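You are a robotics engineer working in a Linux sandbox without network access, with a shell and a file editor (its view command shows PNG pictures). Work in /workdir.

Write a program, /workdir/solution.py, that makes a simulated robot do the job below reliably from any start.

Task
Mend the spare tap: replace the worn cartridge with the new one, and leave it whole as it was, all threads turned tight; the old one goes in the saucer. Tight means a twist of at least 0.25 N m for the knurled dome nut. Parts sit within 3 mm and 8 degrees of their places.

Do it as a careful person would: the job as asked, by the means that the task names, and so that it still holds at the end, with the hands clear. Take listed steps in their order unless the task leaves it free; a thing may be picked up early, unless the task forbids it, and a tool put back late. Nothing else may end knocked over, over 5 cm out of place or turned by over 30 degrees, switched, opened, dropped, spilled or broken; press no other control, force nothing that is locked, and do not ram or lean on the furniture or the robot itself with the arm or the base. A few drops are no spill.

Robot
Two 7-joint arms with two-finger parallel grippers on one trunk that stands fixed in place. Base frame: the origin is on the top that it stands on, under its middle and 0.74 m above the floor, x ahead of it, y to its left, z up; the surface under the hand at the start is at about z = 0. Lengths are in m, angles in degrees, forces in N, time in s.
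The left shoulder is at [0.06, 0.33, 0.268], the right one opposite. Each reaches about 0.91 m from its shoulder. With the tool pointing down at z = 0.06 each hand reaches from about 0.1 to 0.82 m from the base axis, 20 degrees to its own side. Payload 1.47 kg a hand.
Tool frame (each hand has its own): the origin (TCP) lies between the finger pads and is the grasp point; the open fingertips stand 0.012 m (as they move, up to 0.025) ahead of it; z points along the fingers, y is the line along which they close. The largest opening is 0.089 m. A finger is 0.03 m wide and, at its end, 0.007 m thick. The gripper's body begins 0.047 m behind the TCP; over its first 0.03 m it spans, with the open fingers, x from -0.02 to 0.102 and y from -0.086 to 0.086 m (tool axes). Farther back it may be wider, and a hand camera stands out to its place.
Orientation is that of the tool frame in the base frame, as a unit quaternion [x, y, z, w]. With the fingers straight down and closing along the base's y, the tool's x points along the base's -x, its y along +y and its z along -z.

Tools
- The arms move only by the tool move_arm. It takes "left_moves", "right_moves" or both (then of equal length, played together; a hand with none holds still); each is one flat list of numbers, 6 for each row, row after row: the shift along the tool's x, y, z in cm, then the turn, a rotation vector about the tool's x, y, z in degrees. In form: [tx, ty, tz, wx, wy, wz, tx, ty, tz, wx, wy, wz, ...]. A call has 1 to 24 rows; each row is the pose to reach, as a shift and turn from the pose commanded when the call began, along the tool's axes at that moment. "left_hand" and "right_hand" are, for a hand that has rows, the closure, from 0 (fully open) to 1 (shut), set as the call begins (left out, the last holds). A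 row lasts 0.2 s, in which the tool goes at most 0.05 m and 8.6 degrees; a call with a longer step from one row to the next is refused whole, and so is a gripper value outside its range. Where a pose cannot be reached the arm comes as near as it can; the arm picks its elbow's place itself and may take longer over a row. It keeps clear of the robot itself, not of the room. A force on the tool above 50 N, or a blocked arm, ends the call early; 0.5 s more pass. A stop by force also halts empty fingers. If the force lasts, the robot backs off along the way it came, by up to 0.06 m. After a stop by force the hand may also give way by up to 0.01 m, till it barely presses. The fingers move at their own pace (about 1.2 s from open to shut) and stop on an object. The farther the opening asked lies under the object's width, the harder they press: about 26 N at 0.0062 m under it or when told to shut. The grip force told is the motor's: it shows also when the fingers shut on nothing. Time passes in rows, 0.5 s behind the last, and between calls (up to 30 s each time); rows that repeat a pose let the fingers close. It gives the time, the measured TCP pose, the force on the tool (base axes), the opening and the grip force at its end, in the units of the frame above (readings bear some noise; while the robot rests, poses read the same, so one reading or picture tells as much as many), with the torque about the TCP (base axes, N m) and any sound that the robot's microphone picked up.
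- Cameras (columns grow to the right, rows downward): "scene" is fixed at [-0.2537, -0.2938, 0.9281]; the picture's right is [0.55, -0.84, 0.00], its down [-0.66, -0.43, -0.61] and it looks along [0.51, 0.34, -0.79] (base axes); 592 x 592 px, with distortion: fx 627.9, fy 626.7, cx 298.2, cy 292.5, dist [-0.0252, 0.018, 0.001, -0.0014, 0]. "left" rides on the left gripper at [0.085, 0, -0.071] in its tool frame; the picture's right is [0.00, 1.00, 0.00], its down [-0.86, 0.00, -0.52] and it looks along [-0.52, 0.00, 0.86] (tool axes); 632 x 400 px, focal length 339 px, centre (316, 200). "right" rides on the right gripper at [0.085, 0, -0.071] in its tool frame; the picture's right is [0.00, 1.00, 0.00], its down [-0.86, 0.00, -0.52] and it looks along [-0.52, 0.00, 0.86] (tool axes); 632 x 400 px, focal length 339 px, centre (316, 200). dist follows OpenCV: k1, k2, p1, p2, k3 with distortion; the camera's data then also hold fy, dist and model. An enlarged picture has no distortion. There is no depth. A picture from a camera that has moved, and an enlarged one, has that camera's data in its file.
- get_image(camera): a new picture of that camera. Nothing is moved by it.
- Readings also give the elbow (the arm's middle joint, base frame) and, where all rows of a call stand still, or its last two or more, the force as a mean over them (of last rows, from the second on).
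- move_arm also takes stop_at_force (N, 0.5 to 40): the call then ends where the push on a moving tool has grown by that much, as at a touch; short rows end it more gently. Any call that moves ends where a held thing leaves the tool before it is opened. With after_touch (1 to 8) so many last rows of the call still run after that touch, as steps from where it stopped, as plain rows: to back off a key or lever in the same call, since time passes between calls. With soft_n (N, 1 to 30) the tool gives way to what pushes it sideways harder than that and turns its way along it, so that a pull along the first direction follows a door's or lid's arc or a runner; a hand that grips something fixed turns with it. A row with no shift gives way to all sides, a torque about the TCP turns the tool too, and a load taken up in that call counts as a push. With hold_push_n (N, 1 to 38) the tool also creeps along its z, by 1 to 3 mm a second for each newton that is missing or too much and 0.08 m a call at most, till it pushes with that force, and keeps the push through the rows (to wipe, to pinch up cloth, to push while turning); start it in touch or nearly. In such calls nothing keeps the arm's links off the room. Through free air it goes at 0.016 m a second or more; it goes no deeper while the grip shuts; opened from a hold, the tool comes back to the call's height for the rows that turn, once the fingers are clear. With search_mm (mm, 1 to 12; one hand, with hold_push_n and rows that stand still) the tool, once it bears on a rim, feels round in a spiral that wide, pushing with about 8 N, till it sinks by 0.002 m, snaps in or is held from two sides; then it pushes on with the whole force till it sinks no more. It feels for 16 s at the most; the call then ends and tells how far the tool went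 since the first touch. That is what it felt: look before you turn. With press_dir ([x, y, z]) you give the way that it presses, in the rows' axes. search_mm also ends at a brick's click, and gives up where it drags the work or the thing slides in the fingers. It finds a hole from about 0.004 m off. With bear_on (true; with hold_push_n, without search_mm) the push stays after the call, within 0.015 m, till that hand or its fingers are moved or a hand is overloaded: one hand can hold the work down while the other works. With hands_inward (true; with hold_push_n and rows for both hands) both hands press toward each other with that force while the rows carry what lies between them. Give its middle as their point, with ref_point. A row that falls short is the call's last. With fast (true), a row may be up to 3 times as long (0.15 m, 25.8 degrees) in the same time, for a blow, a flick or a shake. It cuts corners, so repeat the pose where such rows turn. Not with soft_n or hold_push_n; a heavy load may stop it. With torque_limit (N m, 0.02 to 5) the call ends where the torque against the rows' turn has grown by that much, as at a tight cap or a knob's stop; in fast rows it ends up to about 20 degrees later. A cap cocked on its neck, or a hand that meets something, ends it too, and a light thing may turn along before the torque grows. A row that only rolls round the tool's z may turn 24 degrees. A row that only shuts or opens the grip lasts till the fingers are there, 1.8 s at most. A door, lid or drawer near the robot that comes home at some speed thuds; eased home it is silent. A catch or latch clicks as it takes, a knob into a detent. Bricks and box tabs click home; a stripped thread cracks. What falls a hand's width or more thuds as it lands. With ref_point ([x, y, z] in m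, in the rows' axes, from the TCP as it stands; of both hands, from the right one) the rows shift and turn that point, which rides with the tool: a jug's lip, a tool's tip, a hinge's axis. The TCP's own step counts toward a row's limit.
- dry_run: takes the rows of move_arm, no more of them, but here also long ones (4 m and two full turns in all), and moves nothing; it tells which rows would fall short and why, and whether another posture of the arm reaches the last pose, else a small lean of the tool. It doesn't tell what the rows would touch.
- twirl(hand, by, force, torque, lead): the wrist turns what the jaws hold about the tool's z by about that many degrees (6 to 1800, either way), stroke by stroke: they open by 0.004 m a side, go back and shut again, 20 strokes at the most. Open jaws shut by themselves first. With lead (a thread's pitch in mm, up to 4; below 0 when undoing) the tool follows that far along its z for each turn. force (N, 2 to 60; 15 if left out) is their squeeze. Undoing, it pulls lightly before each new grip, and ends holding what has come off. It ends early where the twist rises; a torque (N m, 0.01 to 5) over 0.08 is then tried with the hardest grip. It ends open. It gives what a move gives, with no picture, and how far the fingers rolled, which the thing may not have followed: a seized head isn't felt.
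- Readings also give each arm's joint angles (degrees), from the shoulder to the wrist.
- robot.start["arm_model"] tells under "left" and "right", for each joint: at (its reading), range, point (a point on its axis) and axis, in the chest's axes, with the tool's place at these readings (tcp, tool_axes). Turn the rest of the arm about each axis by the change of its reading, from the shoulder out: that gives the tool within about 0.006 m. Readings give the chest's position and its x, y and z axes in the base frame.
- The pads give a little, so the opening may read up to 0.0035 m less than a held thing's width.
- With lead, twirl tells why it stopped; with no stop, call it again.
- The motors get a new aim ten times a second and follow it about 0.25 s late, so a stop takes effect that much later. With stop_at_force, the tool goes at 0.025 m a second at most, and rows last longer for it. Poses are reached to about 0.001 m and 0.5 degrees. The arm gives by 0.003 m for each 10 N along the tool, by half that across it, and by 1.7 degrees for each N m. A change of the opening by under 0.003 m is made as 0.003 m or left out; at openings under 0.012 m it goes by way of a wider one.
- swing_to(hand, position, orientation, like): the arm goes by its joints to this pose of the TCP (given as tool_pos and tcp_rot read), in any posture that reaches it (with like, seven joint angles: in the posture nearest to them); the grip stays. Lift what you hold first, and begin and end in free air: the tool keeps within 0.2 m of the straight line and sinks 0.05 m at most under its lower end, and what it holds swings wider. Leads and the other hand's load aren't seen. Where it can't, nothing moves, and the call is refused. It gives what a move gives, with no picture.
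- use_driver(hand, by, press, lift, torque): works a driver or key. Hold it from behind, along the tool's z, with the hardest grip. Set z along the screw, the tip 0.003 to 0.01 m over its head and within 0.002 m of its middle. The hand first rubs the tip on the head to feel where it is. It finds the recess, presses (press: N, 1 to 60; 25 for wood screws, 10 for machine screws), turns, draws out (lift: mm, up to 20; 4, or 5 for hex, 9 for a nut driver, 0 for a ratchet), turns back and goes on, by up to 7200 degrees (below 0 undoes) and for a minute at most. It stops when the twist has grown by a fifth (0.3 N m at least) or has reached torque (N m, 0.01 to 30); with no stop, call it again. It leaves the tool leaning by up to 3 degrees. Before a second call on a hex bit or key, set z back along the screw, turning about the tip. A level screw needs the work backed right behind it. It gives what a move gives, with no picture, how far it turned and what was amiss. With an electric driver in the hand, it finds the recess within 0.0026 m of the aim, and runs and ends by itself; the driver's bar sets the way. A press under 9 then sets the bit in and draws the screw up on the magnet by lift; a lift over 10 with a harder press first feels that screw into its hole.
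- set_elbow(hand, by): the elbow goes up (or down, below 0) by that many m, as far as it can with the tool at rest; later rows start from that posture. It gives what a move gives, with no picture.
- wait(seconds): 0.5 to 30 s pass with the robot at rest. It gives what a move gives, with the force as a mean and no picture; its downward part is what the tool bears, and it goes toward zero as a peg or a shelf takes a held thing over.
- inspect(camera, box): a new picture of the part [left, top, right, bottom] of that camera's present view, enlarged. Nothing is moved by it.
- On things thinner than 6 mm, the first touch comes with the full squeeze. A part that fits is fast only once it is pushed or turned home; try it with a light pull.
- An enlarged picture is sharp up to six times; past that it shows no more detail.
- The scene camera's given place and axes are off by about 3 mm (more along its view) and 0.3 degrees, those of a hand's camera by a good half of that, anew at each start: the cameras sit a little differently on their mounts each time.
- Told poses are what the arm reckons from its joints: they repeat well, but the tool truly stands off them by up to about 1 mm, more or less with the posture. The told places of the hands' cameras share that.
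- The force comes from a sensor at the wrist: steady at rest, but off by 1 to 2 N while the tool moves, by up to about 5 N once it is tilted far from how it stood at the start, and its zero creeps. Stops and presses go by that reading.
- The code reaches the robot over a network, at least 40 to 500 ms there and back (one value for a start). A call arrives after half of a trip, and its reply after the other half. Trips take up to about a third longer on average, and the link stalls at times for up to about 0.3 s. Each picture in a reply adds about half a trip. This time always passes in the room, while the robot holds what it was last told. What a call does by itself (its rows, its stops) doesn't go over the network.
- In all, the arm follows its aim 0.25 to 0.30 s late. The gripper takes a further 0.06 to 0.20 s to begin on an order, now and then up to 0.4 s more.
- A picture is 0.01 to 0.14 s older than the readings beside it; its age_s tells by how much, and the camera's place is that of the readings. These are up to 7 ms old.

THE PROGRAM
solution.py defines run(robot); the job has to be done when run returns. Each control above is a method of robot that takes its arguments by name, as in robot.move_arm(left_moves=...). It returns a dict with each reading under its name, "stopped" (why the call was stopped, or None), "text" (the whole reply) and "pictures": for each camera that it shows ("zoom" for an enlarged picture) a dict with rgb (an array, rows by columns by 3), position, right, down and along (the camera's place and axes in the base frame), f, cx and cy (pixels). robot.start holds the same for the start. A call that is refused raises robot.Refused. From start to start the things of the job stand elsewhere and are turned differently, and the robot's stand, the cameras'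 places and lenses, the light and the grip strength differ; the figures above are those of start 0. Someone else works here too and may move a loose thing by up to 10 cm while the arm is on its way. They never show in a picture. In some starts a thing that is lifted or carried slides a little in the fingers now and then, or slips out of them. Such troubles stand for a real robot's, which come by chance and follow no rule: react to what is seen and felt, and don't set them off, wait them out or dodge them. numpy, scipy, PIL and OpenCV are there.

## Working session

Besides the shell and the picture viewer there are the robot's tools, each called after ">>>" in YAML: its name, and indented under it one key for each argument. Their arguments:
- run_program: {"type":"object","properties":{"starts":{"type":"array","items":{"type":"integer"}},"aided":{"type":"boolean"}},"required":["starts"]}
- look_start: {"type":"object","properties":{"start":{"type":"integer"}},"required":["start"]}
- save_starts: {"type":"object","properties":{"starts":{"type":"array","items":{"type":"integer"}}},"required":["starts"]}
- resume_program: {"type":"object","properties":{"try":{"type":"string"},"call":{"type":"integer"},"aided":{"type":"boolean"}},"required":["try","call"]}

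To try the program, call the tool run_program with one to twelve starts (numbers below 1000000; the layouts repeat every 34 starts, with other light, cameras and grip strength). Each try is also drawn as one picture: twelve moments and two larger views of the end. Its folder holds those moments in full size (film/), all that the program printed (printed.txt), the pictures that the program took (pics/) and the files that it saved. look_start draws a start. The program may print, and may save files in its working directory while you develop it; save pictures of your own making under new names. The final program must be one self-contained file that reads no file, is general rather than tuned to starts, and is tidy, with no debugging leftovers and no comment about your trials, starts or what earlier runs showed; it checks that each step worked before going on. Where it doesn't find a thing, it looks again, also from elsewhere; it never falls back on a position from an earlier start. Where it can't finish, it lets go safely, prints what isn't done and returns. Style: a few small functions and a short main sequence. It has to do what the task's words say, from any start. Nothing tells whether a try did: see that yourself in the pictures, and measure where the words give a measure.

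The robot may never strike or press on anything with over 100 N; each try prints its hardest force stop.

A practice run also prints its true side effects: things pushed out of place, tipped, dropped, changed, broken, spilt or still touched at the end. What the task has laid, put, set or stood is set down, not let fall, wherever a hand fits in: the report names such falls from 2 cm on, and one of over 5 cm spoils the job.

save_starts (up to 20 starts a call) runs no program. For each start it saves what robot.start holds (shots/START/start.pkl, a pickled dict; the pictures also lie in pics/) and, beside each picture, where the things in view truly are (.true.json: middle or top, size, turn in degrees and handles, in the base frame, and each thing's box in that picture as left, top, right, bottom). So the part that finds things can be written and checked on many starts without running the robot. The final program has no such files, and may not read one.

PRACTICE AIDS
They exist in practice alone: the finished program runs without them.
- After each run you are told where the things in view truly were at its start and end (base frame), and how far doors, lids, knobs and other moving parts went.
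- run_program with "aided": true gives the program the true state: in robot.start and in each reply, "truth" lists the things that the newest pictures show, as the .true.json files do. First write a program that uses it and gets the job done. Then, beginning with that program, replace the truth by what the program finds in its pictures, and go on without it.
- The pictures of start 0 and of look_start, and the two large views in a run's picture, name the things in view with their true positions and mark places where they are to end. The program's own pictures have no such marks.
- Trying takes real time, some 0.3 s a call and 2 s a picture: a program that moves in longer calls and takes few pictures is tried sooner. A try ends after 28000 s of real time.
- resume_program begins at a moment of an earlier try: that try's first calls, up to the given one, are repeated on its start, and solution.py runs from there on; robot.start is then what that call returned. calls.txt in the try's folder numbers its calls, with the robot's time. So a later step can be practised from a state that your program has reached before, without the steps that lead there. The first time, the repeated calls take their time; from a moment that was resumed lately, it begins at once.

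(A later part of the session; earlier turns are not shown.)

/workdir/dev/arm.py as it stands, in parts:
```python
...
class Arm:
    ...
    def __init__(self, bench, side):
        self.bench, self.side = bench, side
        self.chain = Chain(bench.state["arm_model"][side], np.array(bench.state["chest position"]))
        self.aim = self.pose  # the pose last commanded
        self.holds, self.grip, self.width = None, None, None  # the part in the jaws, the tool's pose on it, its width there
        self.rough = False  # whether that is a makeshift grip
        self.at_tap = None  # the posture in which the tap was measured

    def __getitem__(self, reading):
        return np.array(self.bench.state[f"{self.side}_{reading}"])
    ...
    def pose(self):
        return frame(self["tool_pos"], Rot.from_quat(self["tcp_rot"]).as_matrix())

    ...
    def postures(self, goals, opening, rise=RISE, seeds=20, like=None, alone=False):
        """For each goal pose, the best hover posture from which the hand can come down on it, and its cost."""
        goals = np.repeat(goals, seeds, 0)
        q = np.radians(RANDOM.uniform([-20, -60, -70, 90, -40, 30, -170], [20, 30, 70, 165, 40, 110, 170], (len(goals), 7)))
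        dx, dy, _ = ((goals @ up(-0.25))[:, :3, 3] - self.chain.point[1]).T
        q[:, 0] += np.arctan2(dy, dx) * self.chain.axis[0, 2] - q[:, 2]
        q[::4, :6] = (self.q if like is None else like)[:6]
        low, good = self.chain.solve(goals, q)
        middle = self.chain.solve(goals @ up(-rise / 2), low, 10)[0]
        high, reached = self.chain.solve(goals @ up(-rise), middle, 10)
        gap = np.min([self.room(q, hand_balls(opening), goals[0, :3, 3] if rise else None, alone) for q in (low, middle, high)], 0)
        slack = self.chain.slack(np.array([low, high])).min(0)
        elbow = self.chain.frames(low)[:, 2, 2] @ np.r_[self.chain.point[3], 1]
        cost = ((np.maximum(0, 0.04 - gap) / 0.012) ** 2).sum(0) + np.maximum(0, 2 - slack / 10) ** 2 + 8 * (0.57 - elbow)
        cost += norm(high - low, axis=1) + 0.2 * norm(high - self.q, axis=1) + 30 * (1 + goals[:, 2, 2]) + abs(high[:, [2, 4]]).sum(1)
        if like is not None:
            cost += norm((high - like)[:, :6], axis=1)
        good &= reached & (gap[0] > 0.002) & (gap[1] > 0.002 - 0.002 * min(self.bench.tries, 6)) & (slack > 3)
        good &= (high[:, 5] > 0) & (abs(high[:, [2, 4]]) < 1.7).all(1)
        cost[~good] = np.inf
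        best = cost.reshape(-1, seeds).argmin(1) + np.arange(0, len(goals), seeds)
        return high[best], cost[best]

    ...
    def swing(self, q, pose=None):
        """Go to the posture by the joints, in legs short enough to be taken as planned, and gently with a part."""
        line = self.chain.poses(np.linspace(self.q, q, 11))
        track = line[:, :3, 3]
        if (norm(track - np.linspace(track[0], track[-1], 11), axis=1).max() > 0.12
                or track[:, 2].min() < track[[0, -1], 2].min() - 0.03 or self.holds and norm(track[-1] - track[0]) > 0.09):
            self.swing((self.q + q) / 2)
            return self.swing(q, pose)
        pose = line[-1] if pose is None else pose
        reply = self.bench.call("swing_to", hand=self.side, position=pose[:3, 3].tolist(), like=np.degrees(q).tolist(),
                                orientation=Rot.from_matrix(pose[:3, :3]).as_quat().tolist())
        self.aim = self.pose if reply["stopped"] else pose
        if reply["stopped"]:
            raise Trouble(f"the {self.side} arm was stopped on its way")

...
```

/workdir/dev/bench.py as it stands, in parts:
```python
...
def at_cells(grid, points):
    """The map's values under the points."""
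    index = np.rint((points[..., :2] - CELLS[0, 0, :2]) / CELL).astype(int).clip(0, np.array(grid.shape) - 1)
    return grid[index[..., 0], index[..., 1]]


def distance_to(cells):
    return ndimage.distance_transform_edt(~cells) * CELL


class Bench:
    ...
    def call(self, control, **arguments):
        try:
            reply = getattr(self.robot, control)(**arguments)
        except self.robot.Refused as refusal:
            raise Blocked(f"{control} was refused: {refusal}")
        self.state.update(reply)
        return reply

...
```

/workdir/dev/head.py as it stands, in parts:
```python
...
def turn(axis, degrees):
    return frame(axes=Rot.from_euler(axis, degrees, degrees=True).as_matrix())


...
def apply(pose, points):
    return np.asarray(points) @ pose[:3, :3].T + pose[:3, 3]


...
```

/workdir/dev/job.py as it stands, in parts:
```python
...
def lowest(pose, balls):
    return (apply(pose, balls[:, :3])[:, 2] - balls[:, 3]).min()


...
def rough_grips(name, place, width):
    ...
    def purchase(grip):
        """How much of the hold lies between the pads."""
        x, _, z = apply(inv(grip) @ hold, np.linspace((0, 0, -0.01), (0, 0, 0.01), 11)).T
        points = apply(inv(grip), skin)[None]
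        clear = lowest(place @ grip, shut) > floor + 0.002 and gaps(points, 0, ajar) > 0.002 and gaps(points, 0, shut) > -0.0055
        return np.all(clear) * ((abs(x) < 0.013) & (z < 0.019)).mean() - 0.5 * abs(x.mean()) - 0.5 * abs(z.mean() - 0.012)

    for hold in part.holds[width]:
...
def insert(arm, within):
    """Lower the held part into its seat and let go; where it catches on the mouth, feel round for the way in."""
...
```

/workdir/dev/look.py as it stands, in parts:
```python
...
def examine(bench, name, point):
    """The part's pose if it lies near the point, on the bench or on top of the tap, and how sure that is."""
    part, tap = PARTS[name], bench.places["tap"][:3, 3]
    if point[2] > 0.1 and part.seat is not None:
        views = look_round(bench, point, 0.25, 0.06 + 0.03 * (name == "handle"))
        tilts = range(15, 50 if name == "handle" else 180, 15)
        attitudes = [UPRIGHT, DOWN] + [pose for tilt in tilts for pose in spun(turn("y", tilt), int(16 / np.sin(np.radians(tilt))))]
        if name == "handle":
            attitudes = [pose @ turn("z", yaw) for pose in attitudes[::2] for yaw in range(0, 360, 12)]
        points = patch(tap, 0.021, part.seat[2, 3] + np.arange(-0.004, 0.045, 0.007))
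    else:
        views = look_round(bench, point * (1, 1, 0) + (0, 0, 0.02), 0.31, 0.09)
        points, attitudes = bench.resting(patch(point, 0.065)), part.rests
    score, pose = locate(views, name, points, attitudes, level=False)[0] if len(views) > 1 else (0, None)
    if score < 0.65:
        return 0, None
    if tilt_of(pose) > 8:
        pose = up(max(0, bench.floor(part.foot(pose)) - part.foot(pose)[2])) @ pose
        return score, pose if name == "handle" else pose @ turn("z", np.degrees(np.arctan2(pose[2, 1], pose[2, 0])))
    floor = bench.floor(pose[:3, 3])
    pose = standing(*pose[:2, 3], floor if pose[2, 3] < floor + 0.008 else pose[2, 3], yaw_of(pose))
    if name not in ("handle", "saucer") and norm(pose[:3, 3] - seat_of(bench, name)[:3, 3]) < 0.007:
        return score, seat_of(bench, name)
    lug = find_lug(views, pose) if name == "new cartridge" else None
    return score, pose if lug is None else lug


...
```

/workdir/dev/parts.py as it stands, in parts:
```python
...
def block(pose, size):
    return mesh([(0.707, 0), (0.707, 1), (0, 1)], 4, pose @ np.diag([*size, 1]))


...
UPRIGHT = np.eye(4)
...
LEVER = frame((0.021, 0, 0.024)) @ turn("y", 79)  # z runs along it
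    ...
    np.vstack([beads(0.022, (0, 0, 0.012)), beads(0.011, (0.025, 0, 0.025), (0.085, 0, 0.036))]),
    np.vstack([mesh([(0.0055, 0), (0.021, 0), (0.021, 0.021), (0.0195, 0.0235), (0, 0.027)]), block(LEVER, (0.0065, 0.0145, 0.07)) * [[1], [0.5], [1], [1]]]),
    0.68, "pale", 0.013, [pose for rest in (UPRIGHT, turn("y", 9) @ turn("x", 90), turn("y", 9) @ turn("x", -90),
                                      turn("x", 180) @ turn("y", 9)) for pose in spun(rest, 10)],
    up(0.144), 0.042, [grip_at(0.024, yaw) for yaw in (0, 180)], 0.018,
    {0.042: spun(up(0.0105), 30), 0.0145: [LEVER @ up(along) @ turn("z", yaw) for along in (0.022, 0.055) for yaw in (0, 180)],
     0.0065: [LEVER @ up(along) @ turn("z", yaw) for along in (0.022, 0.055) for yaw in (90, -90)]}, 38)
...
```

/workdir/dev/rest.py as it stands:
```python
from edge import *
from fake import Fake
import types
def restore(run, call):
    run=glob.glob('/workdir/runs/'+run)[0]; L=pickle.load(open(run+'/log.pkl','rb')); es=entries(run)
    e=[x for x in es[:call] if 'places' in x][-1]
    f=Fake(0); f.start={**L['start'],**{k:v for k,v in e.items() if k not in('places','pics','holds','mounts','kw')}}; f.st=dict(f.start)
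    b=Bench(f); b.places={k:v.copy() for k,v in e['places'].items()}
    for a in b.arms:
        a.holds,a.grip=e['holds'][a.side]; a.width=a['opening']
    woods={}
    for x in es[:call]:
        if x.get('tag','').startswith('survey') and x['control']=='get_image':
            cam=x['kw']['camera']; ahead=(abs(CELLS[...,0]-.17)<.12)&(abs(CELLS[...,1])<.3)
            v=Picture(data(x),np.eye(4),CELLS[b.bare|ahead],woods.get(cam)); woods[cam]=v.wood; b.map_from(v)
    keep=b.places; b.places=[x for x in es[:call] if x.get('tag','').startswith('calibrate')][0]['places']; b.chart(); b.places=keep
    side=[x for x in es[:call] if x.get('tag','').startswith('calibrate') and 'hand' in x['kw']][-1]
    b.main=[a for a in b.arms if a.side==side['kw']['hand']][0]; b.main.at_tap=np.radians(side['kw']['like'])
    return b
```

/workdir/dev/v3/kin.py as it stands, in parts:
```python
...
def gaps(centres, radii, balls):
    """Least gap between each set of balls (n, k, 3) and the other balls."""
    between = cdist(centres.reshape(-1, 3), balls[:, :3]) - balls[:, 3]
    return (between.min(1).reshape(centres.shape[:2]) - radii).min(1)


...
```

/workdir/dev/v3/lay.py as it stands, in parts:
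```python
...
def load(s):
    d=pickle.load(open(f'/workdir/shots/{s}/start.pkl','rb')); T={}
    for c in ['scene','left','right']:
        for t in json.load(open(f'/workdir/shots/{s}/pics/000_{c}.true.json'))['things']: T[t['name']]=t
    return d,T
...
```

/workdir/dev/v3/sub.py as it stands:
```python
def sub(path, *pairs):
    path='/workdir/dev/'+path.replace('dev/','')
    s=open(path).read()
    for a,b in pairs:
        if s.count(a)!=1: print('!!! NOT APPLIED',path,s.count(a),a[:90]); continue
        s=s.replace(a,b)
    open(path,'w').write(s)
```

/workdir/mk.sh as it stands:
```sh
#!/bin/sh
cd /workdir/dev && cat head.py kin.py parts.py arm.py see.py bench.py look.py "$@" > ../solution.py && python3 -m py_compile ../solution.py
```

```bash
cd /workdir && cat > /tmp/a.py <<'E'
import pickle,numpy as np,glob,sys
np.set_printoptions(precision=3,suppress=True,linewidth=200)
out=[]
for run in sorted(glob.glob('/workdir/runs/02[0-5]*')):
    try: L=pickle.load(open(run+'/log.pkl','rb'))
    except Exception: continue
    for i,e in enumerate(L['log']):
        if 'refused' not in e and e['control']=='swing_to':
            s=e['kw']['hand']
            if e['kw']['like'][3]>158: out.append((run[-12:],i+1,s,np.round(e['kw']['like']),np.array(e[s+'_joint angles']).round(),e['tag']))
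out.sort(key=lambda o:-o[3][3])
for o in out[:40]: print(*o)
print(len(out))
E
python3 /tmp/a.py
```

```text
025_start307 685 left [-33. -63. -47. 178. -42.  49. 142.] [-33. -63. -47. 178. -42.  48. 142.] take_hold:handle
025_start307 712 left [-69. -49.   8. 178.  26.  41.  98.] [-69. -49.   9. 178.  27.  41.  97.] take_hold:handle
025_start307 553 left [-25. -44. -13. 177. -51.  54. -51.] [-25. -44. -13. 177. -51.  54. -51.] take_hold:handle
025_start307 590 left [-85. -55.  28. 177.  45.  51.  86.] [-87. -56.  30. 177.  47.  52.  84.] take_hold:handle
025_start307 626 left [-71. -49.  10. 177.  28.  44.  97.] [-71. -50.  10. 178.  27.  44.  97.] take_hold:handle
025_start307 742 left [-62. -46.  -0. 177.  18.  39. 103.] [-63. -46.   0. 177.  18.  39. 102.] take_hold:handle
025_start306 66 left [-58. -36. -13. 176.  46.  73.  91.] [-58. -36. -13. 176.  46.  73.  91.] 
025_start313 594 left [ 39. -49.  -4. 176. -24.  50. -68.] [ 40. -49.  -4. 176. -25.  50. -68.] take_hold:handle
025_start313 667 left [ 41. -48.  -5. 176. -25.  51. -67.] [ 40. -48.  -5. 176. -26.  51. -67.] take_hold:handle
025_start313 691 left [ 38. -47.  -3. 176. -23.  50. -70.] [ 38. -48.  -3. 176. -23.  50. -70.] take_hold:handle
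025_start313 715 left [ 41. -48.  -6. 176. -26.  51. -67.] [ 40. -48.  -5. 176. -25.  50. -68.] take_hold:handle
025_start313 409 left [ 43. -48.  -8. 175. -27.  53. -68.] [ 42. -49.  -7. 176. -26.  52. -69.] take_hold:handle
025_start313 570 left [ 39. -47.  -4. 175. -23.  51. -70.] [ 39. -48.  -4. 175. -23.  51. -70.] take_hold:handle
025_start313 739 left [ 40. -47.  -5. 175. -25.  51. -68.] [ 40. -47.  -5. 175. -25.  50. -69.] take_hold:handle
022_start238 366 left [  34.  -32.  -66.  174.   33.   52. -139.] [  34.  -32.  -66.  174.   33.   52. -138.] carry_over:
024_start274 86 left [-15. -59.  19. 174.  20.  64.  95.] [-15. -58.  19. 174.  20.  64.  96.] carry_over:
024_start282 94 left [ -7. -52.  -1. 174.   5.  58.  91.] [ -8. -52.   0. 174.   6.  58.  90.] carry_over:
025_start307 768 left [-63. -44.   1. 174.  16.  49.   3.] [-62. -44.  -0. 174.  14.  48.   4.] take_hold:handle
025_start307 776 left [-41. -43.   2. 174.   8.  50.  23.] [-41. -43.   1. 174.   7.  50.  23.] carry_over:
025_start307 777 left [-24. -45.   2. 174.  -0.  55.  39.] [-24. -45.   2. 173.  -0.  55.  39.] carry_over:
025_start313 643 left [ 45. -47. -10. 174. -29.  52. -65.] [ 44. -47. -10. 175. -29.  52. -65.] take_hold:handle
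022_start238 568 left [ 25. -43.   2. 173.   2.  49.  38.] [ 26. -42.   1. 173.   1.  50.  39.] take_hold:handle
022_start241 178 left [ 28. -44. -11. 173. -10.  50. -16.] [ 28. -44. -10. 173.  -9.  50. -16.] take_hold:nut
025_start306 67 left [-61. -26.  -7. 173.  71.  67.  99.] [-60. -26.  -9. 173.  71.  66.  99.] 
025_start307 150 left [ 24. -35.  -2. 173.  -2.  43. 116.] [ 24. -35.  -3. 172.  -2.  43. 116.] examine:handle
025_start307 164 left [ 54. -58. -40. 173. -38.  63. -32.] [ 52. -56. -38. 174. -36.  62. -33.] take_hold:handle
025_start307 778 left [ 11. -49.   4. 173. -17.  65.  71.] [ 10. -50.   5. 173. -16.  65.  70.] carry_over:
024_start274 269 left [-38. -42.   6. 172.   6.  49. -93.] [-38. -42.   6. 172.   6.  49. -93.] carry_over:
024_start282 44 left [-44. -60.   9. 172.   9.  68. -63.] [-43. -60.   8. 172.   8.  68. -62.] carry_over:
025_start306 231 left [ 17. -43.  -7. 172.  -7.  48. -55.] [ 17. -43.  -7. 172.  -7.  48. -56.] take_hold:handle
022_start241 40 left [ 16. -42. -17. 171. -15.  51. -62.] [ 16. -42. -17. 171. -15.  51. -62.] carry_over:
024_start274 85 left [-10. -63.  22. 171.  23.  71. 101.] [ -9. -62.  21. 171.  22.  71. 102.] carry_over:
024_start274 270 left [-21. -43.   6. 171.   6.  52. -80.] [-20. -43.   5. 171.   4.  52. -79.] carry_over:
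025_start306 65 left [-32. -31. -12. 171.  39.  67.  62.] [-32. -31. -12. 171.  39.  67.  62.] 
025_start307 114 left [ 12. -39.   1. 171.  21.  42. -74.] [ 12. -39.   1. 172.  21.  42. -74.] take_hold:handle
025_start307 655 left [-56. -38.   8. 171.   2.  43. 130.] [-57. -38.   9. 170.   2.  43. 130.] take_hold:handle
025_start313 445 left [ 24. -38.  -5. 171.  -4.  47.  56.] [ 23. -38.  -5. 170.  -4.  47.  56.] take_hold:handle
021_start243 440 left [ 33. -39.  -5. 170. -24.  51. -76.] [ 33. -39.  -5. 170. -24.  50. -76.] take_hold:handle
021_start243 471 left [  8. -37.   4. 170.   3.  47. -51.] [  9. -36.   3. 170.   3.  47. -52.] take_hold:handle
024_start274 87 left [-23. -48.  15. 170.  15.  58.  98.] [-23. -48.  15. 170.  15.  58.  98.] carry_over:
417
```

```bash
cd /workdir/dev && cat sub.py && python3 - <<'E'
from sub import sub
sub('job.py',("""        x, _, z = apply(inv(grip) @ hold, np.linspace((0, 0, -0.01), (0, 0, 0.01), 11)).T
        points = apply(inv(grip), skin)[None]
        clear = lowest(place @ grip, shut) > floor + 0.002 and gaps(points, 0, ajar) > 0.002 and gaps(points, 0, shut) > -0.0055
        return np.all(clear) * ((abs(x) < 0.013) & (z < 0.019)).mean() - 0.5 * abs(x.mean()) - 0.5 * abs(z.mean() - 0.012)
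""","""        x, y, z = (points := apply(inv(grip), skin)).T
        under_finger = (abs(x) < 0.018) & (abs(abs(y) - width / 2 - 0.014) < 0.012) & (z < 0.027)
        if under_finger.any() or gaps(points[None], 0, ajar)[0] < 0.002 or lowest(place @ grip, shut) < floor + 0.002:
            return 0
        x, _, z = apply(inv(grip) @ hold, np.linspace((0, 0, -0.01), (0, 0, 0.01), 11)).T
        return ((abs(x) < 0.013) & (z < 0.019)).mean() - 0.5 * abs(x.mean()) - 0.5 * abs(z.mean() - 0.012)
"""))
sub('parts.py',("block(LEVER, (0.0065, 0.0145, 0.07))","block(LEVER, (0.0065, 0.0155, 0.07))"),("0.0145: [LEVER","0.0155: [LEVER"),
("(UPRIGHT, turn(\"y\", 9) @ turn(\"x\", 90), turn(\"y\", 9) @ turn(\"x\", -90),","(UPRIGHT, turn(\"y\", 9) @ turn(\"x\", 98), turn(\"y\", 9) @ turn(\"x\", -98),"))
sub('arm.py',("""        self.at_tap = None  # the posture in which the tap was measured
""","""        self.at_tap = None  # the posture in which the tap was measured
        self.refused = [np.full(7, 9.0)]  # postures that the robot would not swing to
"""),
("""        good &= (high[:, 5] > 0) & (abs(high[:, [2, 4]]) < 1.7).all(1)
""","""        good &= (high[:, 5] > 0) & (abs(high[:, [2, 4]]) < 1.7).all(1)
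        cost += 15 * np.exp(-(cdist(high, self.refused) / 0.6) ** 2).sum(1)
"""),
("""        reply = self.bench.call("swing_to", hand=self.side, position=pose[:3, 3].tolist(), like=np.degrees(q).tolist(),
                                orientation=Rot.from_matrix(pose[:3, :3]).as_quat().tolist())
""","""        self.refused.append(q)
        reply = self.bench.call("swing_to", hand=self.side, position=pose[:3, 3].tolist(), like=np.degrees(q).tolist(),
                                orientation=Rot.from_matrix(pose[:3, :3]).as_quat().tolist())
        self.refused.pop()
"""))
E
cd /workdir && ./mk.sh job.py aid.py && cd dev && python3 t_right.py 024_start274 400 2>&1 | tail -40
grep -h 'true tilt' /workdir/runs/025*/log.txt | grep 'examined handle' | sed -e 's/.*\] \([01]\.[0-9]*\) .*tilt \([0-9]*\) yaw.*true tilt \([0-9A-Za-z]*\).*/\3 \2 \1/' | sort -n | uniq | awk '{printf "%s/%s/%s  ", $1,$2,$3}'
```

```text
def sub(path, *pairs):
    path='/workdir/dev/'+path.replace('dev/','')
    s=open(path).read()
    for a,b in pairs:
        if s.count(a)!=1: print('!!! NOT APPLIED',path,s.count(a),a[:90]); continue
        s=s.replace(a,b)
    open(path,'w').write(s)
[[0.26, 0.03], [0.38, -0.12], [0.44, -0.12], [0.15, 0.02], [0.36, -0.18], [0.33, -0.08], [0.42, -0.18], [0.5, -0.12], [0.29, -0.03], [0.33, -0.24], [0.01, 0.16], [0.05, 0.11]]
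new cartridge tilt 90 {0.0355: (14, 5), 0.0105: (11, 17)} width 0.0355 pick lean (45, 0) tip [ 6.  0. 18.] cost 22.3 0.4s
    tilt 15 (-30, 0) hand 13.8 [ 5.  6.  6.  6.  6.  6.  6.  6.  7.  6.  6. 12.] 1.2s
    tilt 10 (-35, 0) hand 12.2 [ 8.  9.  9.  8.  9.  9.  9.  9.  9.  9.  8. 14.] 1.3s
nut tilt 90 {0.051: (14, 5)} width 0.051 pick lean (30, 0) tip [8. 0. 6.] cost 19.4 0.2s
    tilt 30 (-30, 0) hand 10.0 [ 6.  6.  7.  7.  7.  6.  7.  7.  8.  7.  7. 15.] 1.3s
    tilt 25 (-35, 0) hand 7.9 [10. 10. 10. 10. 11. 10. 11. 11. 11. 11. 10. 17.] 1.3s
nut tilt 180 {0.051: (56, 50)} width 0.051 pick lean (-30, 0) tip [ 4. -4. 21.] cost 67.9 1.0s
    tilt 100 (50, 0) hand 10.5 [14. 14. 14. 17. 14. 16. 14. 14. 21. 15. 25. 16.] 1.3s
    tilt 95 (55, 0) hand 9.6 [18. 20. 16. 19. 18. 22. 16. 16. 23. inf inf 21.] 1.3s
handle tilt 98 {0.042: (13, 21), 0.0155: (0, 0), 0.0065: (24, 26)} width 0.0065 pick lean (-15, -6) tip [42. -6. 28.] cost 31.5 0.6s
    tilt 36 (0, 55) hand 17.1 [19. 18. 18. 18. 20. 21. 18. 19. 28. 19. inf 22.] 1.3s
    tilt 31 (0, 60) hand 16.1 [24. 23. 23. 22. 26. 34. 23. 23. inf 24. inf 26.] 1.3s
handle tilt 98 {0.042: (13, 24), 0.0155: (0, 0), 0.0065: (24, 26)} width 0.0065 pick lean (0, -6) tip [44.  9. 29.] cost 31.9 0.6s
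    tilt 34 (0, 60) hand 9.3 [25. 26. 26. 26. 35. 27. 28. 26. 29. inf 30. 33.] 1.3s
    tilt 91 (-5, 0) hand 4.1 [ 1.  1.  3.  5.  1.  1.  2.  7.  1.  2. inf  6.] 1.3s
handle tilt 171 {0.042: (84, 55), 0.0155: (0, 0), 0.0065: (0, 0)} width 0.042 pick lean (-30, 9) tip [ 0. 11. 14.] cost 77.4 1.7s
    tilt 95 (55, 0) hand -0.5 [21. 25. 16. 22. 20. 27. 16. 16. 26. 23. inf 21.] 1.2s
    tilt 90 (60, 0) hand -2.0 [26. inf 21. 28. 27. inf 21. 21. inf inf 33. inf] 1.3s
handle tilt 156 {0.042: (28, 50), 0.0155: (0, 0), 0.0065: (0, 0)} width 0.042 pick lean (30, -9) tip [ 0. 10. 13.] cost 68.1 0.6s
    tilt 98 (-30, 0) hand 6.8 [ 6.  7.  7.  7.  7.  7.  7.  7.  9.  7.  7. 13.] 1.3s
    tilt 93 (-35, 0) hand 5.2 [10. 11. 11. 10. 11. 11. 11. 11. 11. 11. 10. 16.] 1.2s
nut tilt 0 {0.051: (56, 5)} width 0.051 pick lean (15, 0) tip [-10.   0.   4.] cost 6.6 1.0s
    tilt 0 (15, 0) hand 3.0 [ 2.  2.  3.  6.  2.  3.  3.  7.  3.  3.  5. 10.] 1.3s
    tilt 5 (10, 0) hand 5.3 [1. 2. 3. 6. 2. 2. 2. 8. 2. 2. 6. 5.] 1.3s
handle tilt 0 {0.042: (45, 7), 0.0155: (28, 0), 0.0065: (0, 0)} width 0.0155 pick lean (0, 0) tip [43.  0. 19.] cost 2.3 1.3s
    tilt 0 (0, 0) hand 16.6 [1. 1. 2. 2. 1. 1. 1. 4. 1. 1. 5. 7.] 1.3s
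    tilt 5 (-5, 0) hand 21.2 [ 1.  1.  2.  2.  1.  1.  1.  7.  1.  2. inf  6.] 1.3s
new cartridge tilt 0 {0.0355: (56, 2), 0.0105: (28, 7)} width 0.0355 pick lean (0, 0) tip [-0.  0. 17.] cost 3.3 1.5s
    tilt 0 (0, 0) hand 16.1 [ 1.  1.  3.  2.  1.  1.  2. 13.  1.  2. inf  5.] 1.2s
    tilt 5 (-5, 0) hand 16.7 [1. 1. 3. 2. 2. 1. 2. 9. 1. 2. 8. 7.] 1.2s
0/0/0.87  0/0/0.88  0/0/0.90  0/0/0.97  0/0/0.98  0/0/1.02  0/0/1.04  0/0/1.05  0/0/1.07  0/0/1.11  0/0/1.12  0/0/1.14  0/0/1.16  92/91/0.92  92/92/0.91  100/100/0.79  100/100/0.80  100/100/0.81  100/100/0.82  100/100/0.83  100/100/0.94  100/100/0.97  100/100/0.99  100/100/1.01  100/100/1.05  100/101/0.86  100/101/0.91  100/101/0.96  100/101/0.97  100/101/0.99  100/101/1.03  100/101/1.04  100/101/1.05  100/101/1.06  100/101/1.08  100/102/0.77  100/102/0.95  100/102/0.96  100/102/0.98  100/102/1.05  100/103/0.98  100/99/0.76  100/99/0.78  100/99/0.79  100/99/0.80  100/99/0.81  100/99/0.92  103/101/0.77  103/101/0.97  103/102/0.75  103/104/0.99  103/104/1.01  103/104/1.02  103/104/1.03  103/105/0.95  103/105/0.96  103/105/1.00  103/105/1.01  103/106/0.96  105/102/0.78  105/103/0.78  105/104/0.73  105/105/0.77  106/108/0.94  171/100/0.67  171/169/1.05  171/172/0.81  171/172/1.04  171/172/1.06  171/172/1.07  171/172/1.08  171/172/1.13  171/172/1.14  171/173/0.99  171/173/1.06  171/173/1.13  171/174/0.97  171/174/1.00  171/174/1.05  171/174/1.08  171/174/1.12  171/174/1.16  171/81/0.67  171/87/0.71  171/89/0.73  171/89/0.75  171/92/0.74  171/94/0.68  171/96/0.71  173/100/0.68  173/101/0.66  173/90/0.69  173/91/0.67  173/91/0.70  173/94/0.70  173/95/0.67  173/98/0.67  173/99/0.67  
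```

```bash
cd /workdir/dev && sed -i 's/turn("x", 98)/turn("x", 100)/; s/turn("x", -98)/turn("x", -100)/' parts.py && cat > /tmp/b.py <<'E'
import sys,re; sys.path.insert(0,'/workdir/dev')
from rest import *
for run in sorted(glob.glob('/workdir/runs/025*')):
    txt=open(run+'/log.txt').read()
    rows=re.findall(r'examined (\w+) \[.*?\] (\d\.\d+) \[(.*?)\] tilt (\d+) yaw \S+ err \[(.*?)\]',txt)
    b=None
    for n,s,p,t,err in rows:
        e=norm(np.array(err.split(),float)); p=np.array(p.split(),float)
        if float(s)<0.84:
            b=b or restore(os.path.basename(run),60)
            print(run[-3:],n,s,p,t,'err %.0f'%e,'open %.2f'%at_cells(b.open,p),'low %.2f'%at_cells(distance_to(b.low),p),'bare %.2f'%at_cells(distance_to(b.bare),p))
E
python3 /tmp/b.py 2>&1 | tail -60
```

```text
306 handle 0.71 [0.326 0.284 0.021] 87 err 374 open 0.03 low 0.00 bare 0.00
306 handle 0.67 [0.316 0.148 0.021] 81 err 500 open 0.03 low 0.00 bare 0.00
306 handle 0.71 [0.369 0.183 0.036] 96 err 460 open 0.00 low 0.03 bare 0.03
306 handle 0.68 [0.359 0.087 0.043] 94 err 554 open 0.00 low 0.03 bare 0.03
306 handle 0.75 [0.371 0.184 0.026] 89 err 456 open 0.00 low 0.03 bare 0.03
306 handle 0.74 [0.373 0.183 0.024] 92 err 456 open 0.00 low 0.03 bare 0.03
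306 handle 0.67 [0.356 0.05  0.031] 100 err 587 open 0.00 low 0.03 bare 0.03
307 handle 0.81 [0.291 0.409 0.031] 172 err 2 open 0.04 low 0.00 bare 0.00
308 handle 0.70 [0.358 0.108 0.05 ] 94 err 89 open 0.00 low 0.03 bare 0.03
308 handle 0.67 [0.358 0.105 0.07 ] 95 err 95 open 0.00 low 0.03 bare 0.03
308 handle 0.67 [0.365 0.087 0.021] 91 err 70 open 0.00 low 0.02 bare 0.02
308 handle 0.68 [0.382 0.068 0.024] 100 err 105 open 0.00 low 0.04 bare 0.04
308 handle 0.69 [0.381 0.088 0.021] 90 err 62 open 0.00 low 0.04 bare 0.04
308 handle 0.67 [0.382 0.067 0.024] 98 err 104 open 0.00 low 0.04 bare 0.04
308 handle 0.70 [0.381 0.088 0.021] 91 err 62 open 0.00 low 0.04 bare 0.04
308 handle 0.67 [0.376 0.106 0.036] 99 err 139 open 0.00 low 0.05 bare 0.05
308 handle 0.66 [0.402 0.113 0.024] 101 err 136 open 0.00 low 0.07 bare 0.07
313 handle 0.73 [0.408 0.142 0.021] 89 err 281 open 0.00 low 0.03 bare 0.03
315 handle 0.75 [0.308 0.218 0.025] 102 err 1 open 0.12 low 0.00 bare 0.00
315 handle 0.77 [0.308 0.218 0.025] 101 err 0 open 0.12 low 0.00 bare 0.00
315 handle 0.81 [0.303 0.224 0.024] 100 err 1 open 0.13 low 0.00 bare 0.00
315 handle 0.82 [0.302 0.224 0.024] 100 err 1 open 0.13 low 0.00 bare 0.00
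315 handle 0.73 [0.288 0.166 0.025] 104 err 3 open 0.11 low 0.00 bare 0.00
315 handle 0.78 [0.289 0.166 0.025] 103 err 1 open 0.11 low 0.00 bare 0.00
315 handle 0.78 [0.289 0.167 0.025] 102 err 2 open 0.11 low 0.00 bare 0.00
315 handle 0.77 [0.289 0.166 0.025] 105 err 2 open 0.11 low 0.00 bare 0.00
315 handle 0.81 [0.29  0.168 0.025] 99 err 1 open 0.11 low 0.00 bare 0.00
315 handle 0.79 [0.29  0.168 0.024] 99 err 1 open 0.11 low 0.00 bare 0.00
315 handle 0.82 [0.29  0.168 0.024] 100 err 1 open 0.11 low 0.00 bare 0.00
315 handle 0.81 [0.29  0.168 0.028] 99 err 2 open 0.11 low 0.00 bare 0.00
315 handle 0.76 [0.29  0.168 0.025] 99 err 1 open 0.11 low 0.00 bare 0.00
315 handle 0.76 [0.29  0.168 0.024] 99 err 1 open 0.11 low 0.00 bare 0.00
315 handle 0.80 [0.29  0.168 0.025] 100 err 1 open 0.11 low 0.00 bare 0.00
315 handle 0.79 [0.291 0.167 0.024] 100 err 1 open 0.11 low 0.00 bare 0.00
315 handle 0.82 [0.29  0.168 0.024] 100 err 1 open 0.11 low 0.00 bare 0.00
315 handle 0.79 [0.291 0.168 0.024] 99 err 1 open 0.11 low 0.00 bare 0.00
315 handle 0.80 [0.291 0.168 0.025] 99 err 1 open 0.11 low 0.00 bare 0.00
315 handle 0.77 [0.291 0.168 0.032] 102 err 4 open 0.11 low 0.00 bare 0.00
315 handle 0.80 [0.291 0.168 0.026] 99 err 1 open 0.11 low 0.00 bare 0.00
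315 handle 0.83 [0.29  0.168 0.024] 100 err 1 open 0.11 low 0.00 bare 0.00
315 handle 0.78 [0.291 0.168 0.024] 99 err 1 open 0.11 low 0.00 bare 0.00
```

```bash
cd /workdir/dev && python3 - <<'E'
from sub import sub
sub('look.py',("""    if score < 0.65:
        return 0, None
""","""    if pose is None or score < (0.65 if at_cells(bench.open, pose[:3, 3]) > 0.035 or point[2] > 0.1 else 0.78):  # print can mislead
        return 0, None
"""))
E
cd /workdir && ./mk.sh job.py aid.py
```

```text
(no output)
```

>>> run_program:
  starts: [324,337,321,338,331,345,349,348,341,326,316,342]
  aided: true

```text
start 324: the program ran to its end; ended at 572 s after 352 calls; force stops 0; side effects: none; picture: runs/026_start324/film.png
truly, at the start (base frame, m): new cartridge middle [0.245, 0.303, 0.033], turned -146.0 degrees; knurled dome nut middle [0.08, 0.17, 0.128], turned 90.0 degrees; tap handle middle [0.08, 0.135, 0.165], turned 90.0 degrees; scrap tray top [0.06, 0.46, 0.004], turned 90.0 degrees
truly, at the end (base frame, m): new cartridge middle [0.081, 0.17, 0.129], turned 90.0 degrees; knurled dome nut middle [0.08, 0.17, 0.128], turned 179.0 degrees; tap handle middle [0.08, 0.135, 0.165], turned 90.0 degrees; worn cartridge middle [0.058, 0.459, 0.037], turned -100.0 degrees; scrap tray top [0.06, 0.46, 0.004], turned 90.0 degrees; leaflet middle [-0.215, 0.143, 0.133], turned 101.0 degrees; saucer middle [0.06, 0.46, 0.012], turned 90.0 degrees
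fit_the_new_cartridge: the new cartridge does not go in
screw_the_nut_on_tight: the nut is not where it should be
The tap is mended.
calls 352 sim 572.2 cpu 28

start 337: the program ran to its end; ended at 500 s after 336 calls; force stops 0; side effects: none; picture: runs/026_start337/film.png
truly, at the start (base frame, m): new cartridge middle [0.18, 0.292, 0.033], turned -117.0 degrees; knurled dome nut middle [0.08, 0.17, 0.128], turned 90.0 degrees; tap handle middle [0.08, 0.135, 0.165], turned 90.0 degrees; scrap tray top [0.06, 0.46, 0.004], turned 90.0 degrees
truly, at the end (base frame, m): new cartridge middle [0.18, 0.292, 0.033], turned -117.0 degrees; knurled dome nut middle [0.08, 0.17, 0.128], turned 90.0 degrees; tap handle middle [0.08, 0.135, 0.165], turned 90.0 degrees; scrap tray top [0.06, 0.46, 0.004], turned 90.0 degrees
find_the_things: not found: saucer, new cartridge
find_the_things: not found: saucer
find_the_things: not found: saucer
find_the_things: not found: saucer
find_the_things: not found: saucer
find_the_things: not found: saucer
find_the_things: not found: saucer, new cartridge
find_the_things: not found: saucer
find_the_things: not found: saucer, new cartridge
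find_the_things: not found: saucer, new cartridge
find_the_things: not found: saucer
find_the_things: not found: saucer, new cartridge
Not done: find the things, take off the handle, take off the nut, put the worn cartridge in the saucer, fit the new cartridge, screw the nut on tight, press the handle on
calls 336 sim 499.6 cpu 79

start 321: the program ran to its end; ended at 431 s after 261 calls; force stops 0; side effects: none; picture: runs/026_start321/film.png
truly, at the start (base frame, m): new cartridge middle [0.29, 0.127, 0.033], turned 101.0 degrees; knurled dome nut middle [0.13, 0.02, 0.128], turned 90.0 degrees; tap handle middle [0.13, -0.015, 0.165], turned 90.0 degrees; scrap tray top [0.241, 0.292, 0.004], turned -139.0 degrees; saucer middle [0.241, 0.292, 0.012], turned -139.0 degrees
truly, at the end (base frame, m): knurled dome nut middle [0.13, 0.02, 0.128], turned 178.0 degrees; tap handle middle [0.13, -0.015, 0.165], turned 90.0 degrees; worn cartridge middle [0.239, 0.291, 0.037], turned 128.0 degrees; scrap tray top [0.241, 0.292, 0.004], turned -139.0 degrees; leaflet middle [-0.173, 0.002, 0.133], turned 93.0 degrees; saucer middle [0.241, 0.292, 0.012], turned -139.0 degrees
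screw_the_nut_on_tight: the nut is not where it should be
The tap is mended.
calls 261 sim 431.2 cpu 21

start 338: the program ran to its end; ended at 421 s after 241 calls; force stops 0; side effects: none; picture: runs/026_start338/film.png
truly, at the start (base frame, m): new cartridge middle [0.103, -0.228, 0.033], turned -48.0 degrees; knurled dome nut middle [0.17, 0.08, 0.128], turned -90.0 degrees; tap handle middle [0.17, 0.115, 0.165], turned -90.0 degrees; scrap tray top [0.202, -0.086, 0.004], turned 44.0 degrees; leaflet middle [0.456, 0.027, 0.133], turned -77.0 degrees
truly, at the end (base frame, m): knurled dome nut middle [0.17, 0.08, 0.128], turned -69.0 degrees; tap handle middle [0.17, 0.115, 0.165], turned -90.0 degrees; worn cartridge middle [0.202, -0.085, 0.037], turned -133.0 degrees; scrap tray top [0.202, -0.086, 0.004], turned 44.0 degrees; saucer middle [0.202, -0.086, 0.012], turned 44.0 degrees; leaflet middle [0.456, 0.027, 0.133], turned -77.0 degrees
The tap is mended.
calls 241 sim 420.6 cpu 21

start 331: the program ran to its end; ended at 474 s after 247 calls; force stops 0; side effects: none; picture: runs/026_start331/film.png
truly, at the start (base frame, m): new cartridge middle [0.089, -0.197, 0.033], turned 145.0 degrees; knurled dome nut middle [0.17, 0.08, 0.128], turned -90.0 degrees; tap handle middle [0.17, 0.115, 0.165], turned -90.0 degrees; scrap tray top [0.206, -0.072, 0.004], turned 178.0 degrees; leaflet middle [0.424, 0.12, 0.133], turned -98.0 degrees; saucer middle [0.206, -0.072, 0.012], turned 178.0 degrees
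truly, at the end (base frame, m): knurled dome nut middle [0.17, 0.08, 0.128], turned -9.0 degrees; tap handle middle [0.17, 0.115, 0.165], turned -90.0 degrees; worn cartridge middle [0.203, -0.075, 0.037], turned -90.0 degrees; scrap tray top [0.206, -0.072, 0.004], turned 178.0 degrees; saucer middle [0.206, -0.072, 0.012], turned 178.0 degrees; leaflet middle [0.424, 0.12, 0.133], turned -98.0 degrees
The tap is mended.
calls 247 sim 473.5 cpu 21

start 345: the program ran to its end; ended at 370 s after 242 calls; force stops 0; side effects: none; picture: runs/026_start345/film.png
truly, at the start (base frame, m): new cartridge middle [0.014, -0.1, 0.033], turned 91.0 degrees; knurled dome nut middle [0.17, 0.08, 0.128], turned -90.0 degrees; tap handle middle [0.17, 0.115, 0.165], turned -90.0 degrees; leaflet middle [0.456, -0.005, 0.133], turned -100.0 degrees; saucer middle [0.19, -0.21, 0.012], turned -90.0 degrees
truly, at the end (base frame, m): knurled dome nut middle [0.17, 0.08, 0.128], turned 25.0 degrees; tap handle middle [0.17, 0.115, 0.165], turned -90.0 degrees; worn cartridge middle [0.186, -0.209, 0.037], turned -143.0 degrees; scrap tray top [0.19, -0.21, 0.004], turned -90.0 degrees; leaflet middle [0.456, -0.005, 0.133], turned -100.0 degrees; saucer middle [0.19, -0.21, 0.012], turned -90.0 degrees
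The tap is mended.
calls 242 sim 369.7 cpu 20

start 349: the program ran to its end; ended at 375 s after 241 calls; force stops 0; side effects: none; picture: runs/026_start349/film.png
truly, at the start (base frame, m): new cartridge middle [0.005, -0.125, 0.033], turned -60.0 degrees; knurled dome nut middle [0.17, -0.02, 0.128], turned -90.0 degrees; tap handle middle [0.17, 0.015, 0.165], turned -90.0 degrees; scrap tray top [0.178, -0.196, 0.004], turned 79.0 degrees; leaflet middle [0.464, -0.054, 0.133], turned -100.0 degrees; tape measure middle [0.52, -0.49, 0.033], turned -70.0 degrees
truly, at the end (base frame, m): knurled dome nut middle [0.17, -0.02, 0.128], turned -1.0 degrees; tap handle middle [0.17, 0.015, 0.165], turned -90.0 degrees; worn cartridge middle [0.175, -0.197, 0.037], turned -110.0 degrees; scrap tray top [0.178, -0.196, 0.004], turned 79.0 degrees; saucer middle [0.178, -0.196, 0.012], turned 79.0 degrees; leaflet middle [0.464, -0.054, 0.133], turned -100.0 degrees
The tap is mended.
calls 241 sim 374.9 cpu 19

start 348: the program ran to its end; ended at 376 s after 243 calls; force stops 0; side effects: none; picture: runs/026_start348/film.png
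truly, at the start (base frame, m): new cartridge middle [0.039, 0.094, 0.033], turned -101.0 degrees; knurled dome nut middle [0.17, 0.13, 0.128], turned -90.0 degrees; tap handle middle [0.17, 0.165, 0.165], turned -90.0 degrees; scrap tray top [0.19, -0.16, 0.004], turned -90.0 degrees; leaflet middle [0.429, 0.096, 0.133], turned -100.0 degrees
truly, at the end (base frame, m): new cartridge middle [0.169, 0.13, 0.129], turned -90.0 degrees; knurled dome nut middle [0.17, 0.13, 0.128], turned -99.0 degrees; tap handle middle [0.17, 0.165, 0.165], turned -90.0 degrees; worn cartridge middle [0.19, -0.161, 0.037], turned -3.0 degrees; scrap tray top [0.19, -0.16, 0.004], turned -90.0 degrees; leaflet middle [0.429, 0.096, 0.133], turned -100.0 degrees; saucer middle [0.19, -0.16, 0.012], turned -90.0 degrees
The tap is mended.
calls 243 sim 375.8 cpu 20

start 341: the program ran to its end; ended at 487 s after 294 calls; force stops 0; side effects: none; picture: runs/026_start341/film.png
truly, at the start (base frame, m): new cartridge middle [0.048, 0.129, 0.033], turned 2.0 degrees; knurled dome nut middle [0.17, 0.08, 0.128], turned -90.0 degrees; tap handle middle [0.17, 0.115, 0.165], turned -90.0 degrees; leaflet middle [0.437, 0.176, 0.133], turned -81.0 degrees; saucer middle [0.166, -0.138, 0.012], turned 97.0 degrees
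truly, at the end (base frame, m): knurled dome nut middle [0.17, 0.08, 0.128], turned 155.0 degrees; tap handle middle [0.169, 0.115, 0.165], turned -89.0 degrees; worn cartridge middle [0.164, -0.137, 0.037], turned -132.0 degrees; scrap tray top [0.166, -0.138, 0.004], turned 97.0 degrees; leaflet middle [0.437, 0.176, 0.133], turned -81.0 degrees; saucer middle [0.166, -0.138, 0.012], turned 97.0 degrees
press_the_handle_on: the handle is not where it should be
The tap is mended.
calls 294 sim 486.7 cpu 40

start 326: the program ran to its end; ended at 351 s after 234 calls; force stops 0; side effects: none; picture: runs/026_start326/film.png
truly, at the start (base frame, m): new cartridge middle [0.236, 0.121, 0.033], turned -94.0 degrees; knurled dome nut middle [0.17, 0.18, 0.128], turned -90.0 degrees; tap handle middle [0.17, 0.215, 0.165], turned -90.0 degrees; scrap tray top [0.19, -0.11, 0.004], turned -90.0 degrees; leaflet middle [0.428, 0.278, 0.133], turned -94.0 degrees; saucer middle [0.19, -0.11, 0.012], turned -90.0 degrees
truly, at the end (base frame, m): knurled dome nut middle [0.17, 0.18, 0.128], turned 93.0 degrees; tap handle middle [0.17, 0.215, 0.165], turned -90.0 degrees; worn cartridge middle [0.188, -0.112, 0.037], turned -88.0 degrees; scrap tray top [0.19, -0.11, 0.004], turned -90.0 degrees; leaflet middle [0.428, 0.278, 0.133], turned -94.0 degrees; saucer middle [0.19, -0.11, 0.012], turned -90.0 degrees
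The tap is mended.
calls 234 sim 351.5 cpu 20

start 316: the program ran to its end; ended at 388 s after 250 calls; force stops 0; side effects: none; picture: runs/026_start316/film.png
truly, at the start (base frame, m): new cartridge middle [0.043, -0.111, 0.033], turned -139.0 degrees; knurled dome nut middle [0.17, 0.08, 0.128], turned -90.0 degrees; tap handle middle [0.17, 0.115, 0.165], turned -90.0 degrees; scrap tray top [0.172, -0.104, 0.004], turned -21.0 degrees; leaflet middle [0.404, 0.155, 0.133], turned -81.0 degrees; saucer middle [0.172, -0.104, 0.012], turned -21.0 degrees
truly, at the end (base frame, m): knurled dome nut middle [0.17, 0.08, 0.128], turned -14.0 degrees; tap handle middle [0.17, 0.115, 0.165], turned -90.0 degrees; worn cartridge middle [0.171, -0.105, 0.037], turned -92.0 degrees; scrap tray top [0.172, -0.104, 0.004], turned -21.0 degrees; leaflet middle [0.404, 0.155, 0.133], turned -81.0 degrees; saucer middle [0.172, -0.104, 0.012], turned -21.0 degrees
The tap is mended.
calls 250 sim 388.1 cpu 24

start 342: the program ran to its end; ended at 466 s after 292 calls; force stops 0; side effects: none; picture: runs/026_start342/film.png
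truly, at the start (base frame, m): new cartridge middle [0.075, -0.079, 0.033], turned 18.0 degrees; knurled dome nut middle [0.17, 0.18, 0.128], turned -90.0 degrees; tap handle middle [0.17, 0.215, 0.165], turned -90.0 degrees; scrap tray top [0.19, -0.11, 0.004], turned -90.0 degrees; leaflet middle [0.421, 0.204, 0.133], turned -85.0 degrees; saucer middle [0.19, -0.11, 0.012], turned -90.0 degrees
truly, at the end (base frame, m): knurled dome nut middle [0.17, 0.18, 0.128], turned -50.0 degrees; tap handle middle [0.17, 0.215, 0.165], turned -90.0 degrees; worn cartridge middle [0.187, -0.11, 0.037], turned -131.0 degrees; scrap tray top [0.19, -0.11, 0.004], turned -90.0 degrees; leaflet middle [0.421, 0.204, 0.133], turned -85.0 degrees; saucer middle [0.19, -0.11, 0.012], turned -90.0 degrees
fit_the_new_cartridge: the new cartridge is not where it should be
The tap is mended.
calls 292 sim 466.4 cpu 26
```

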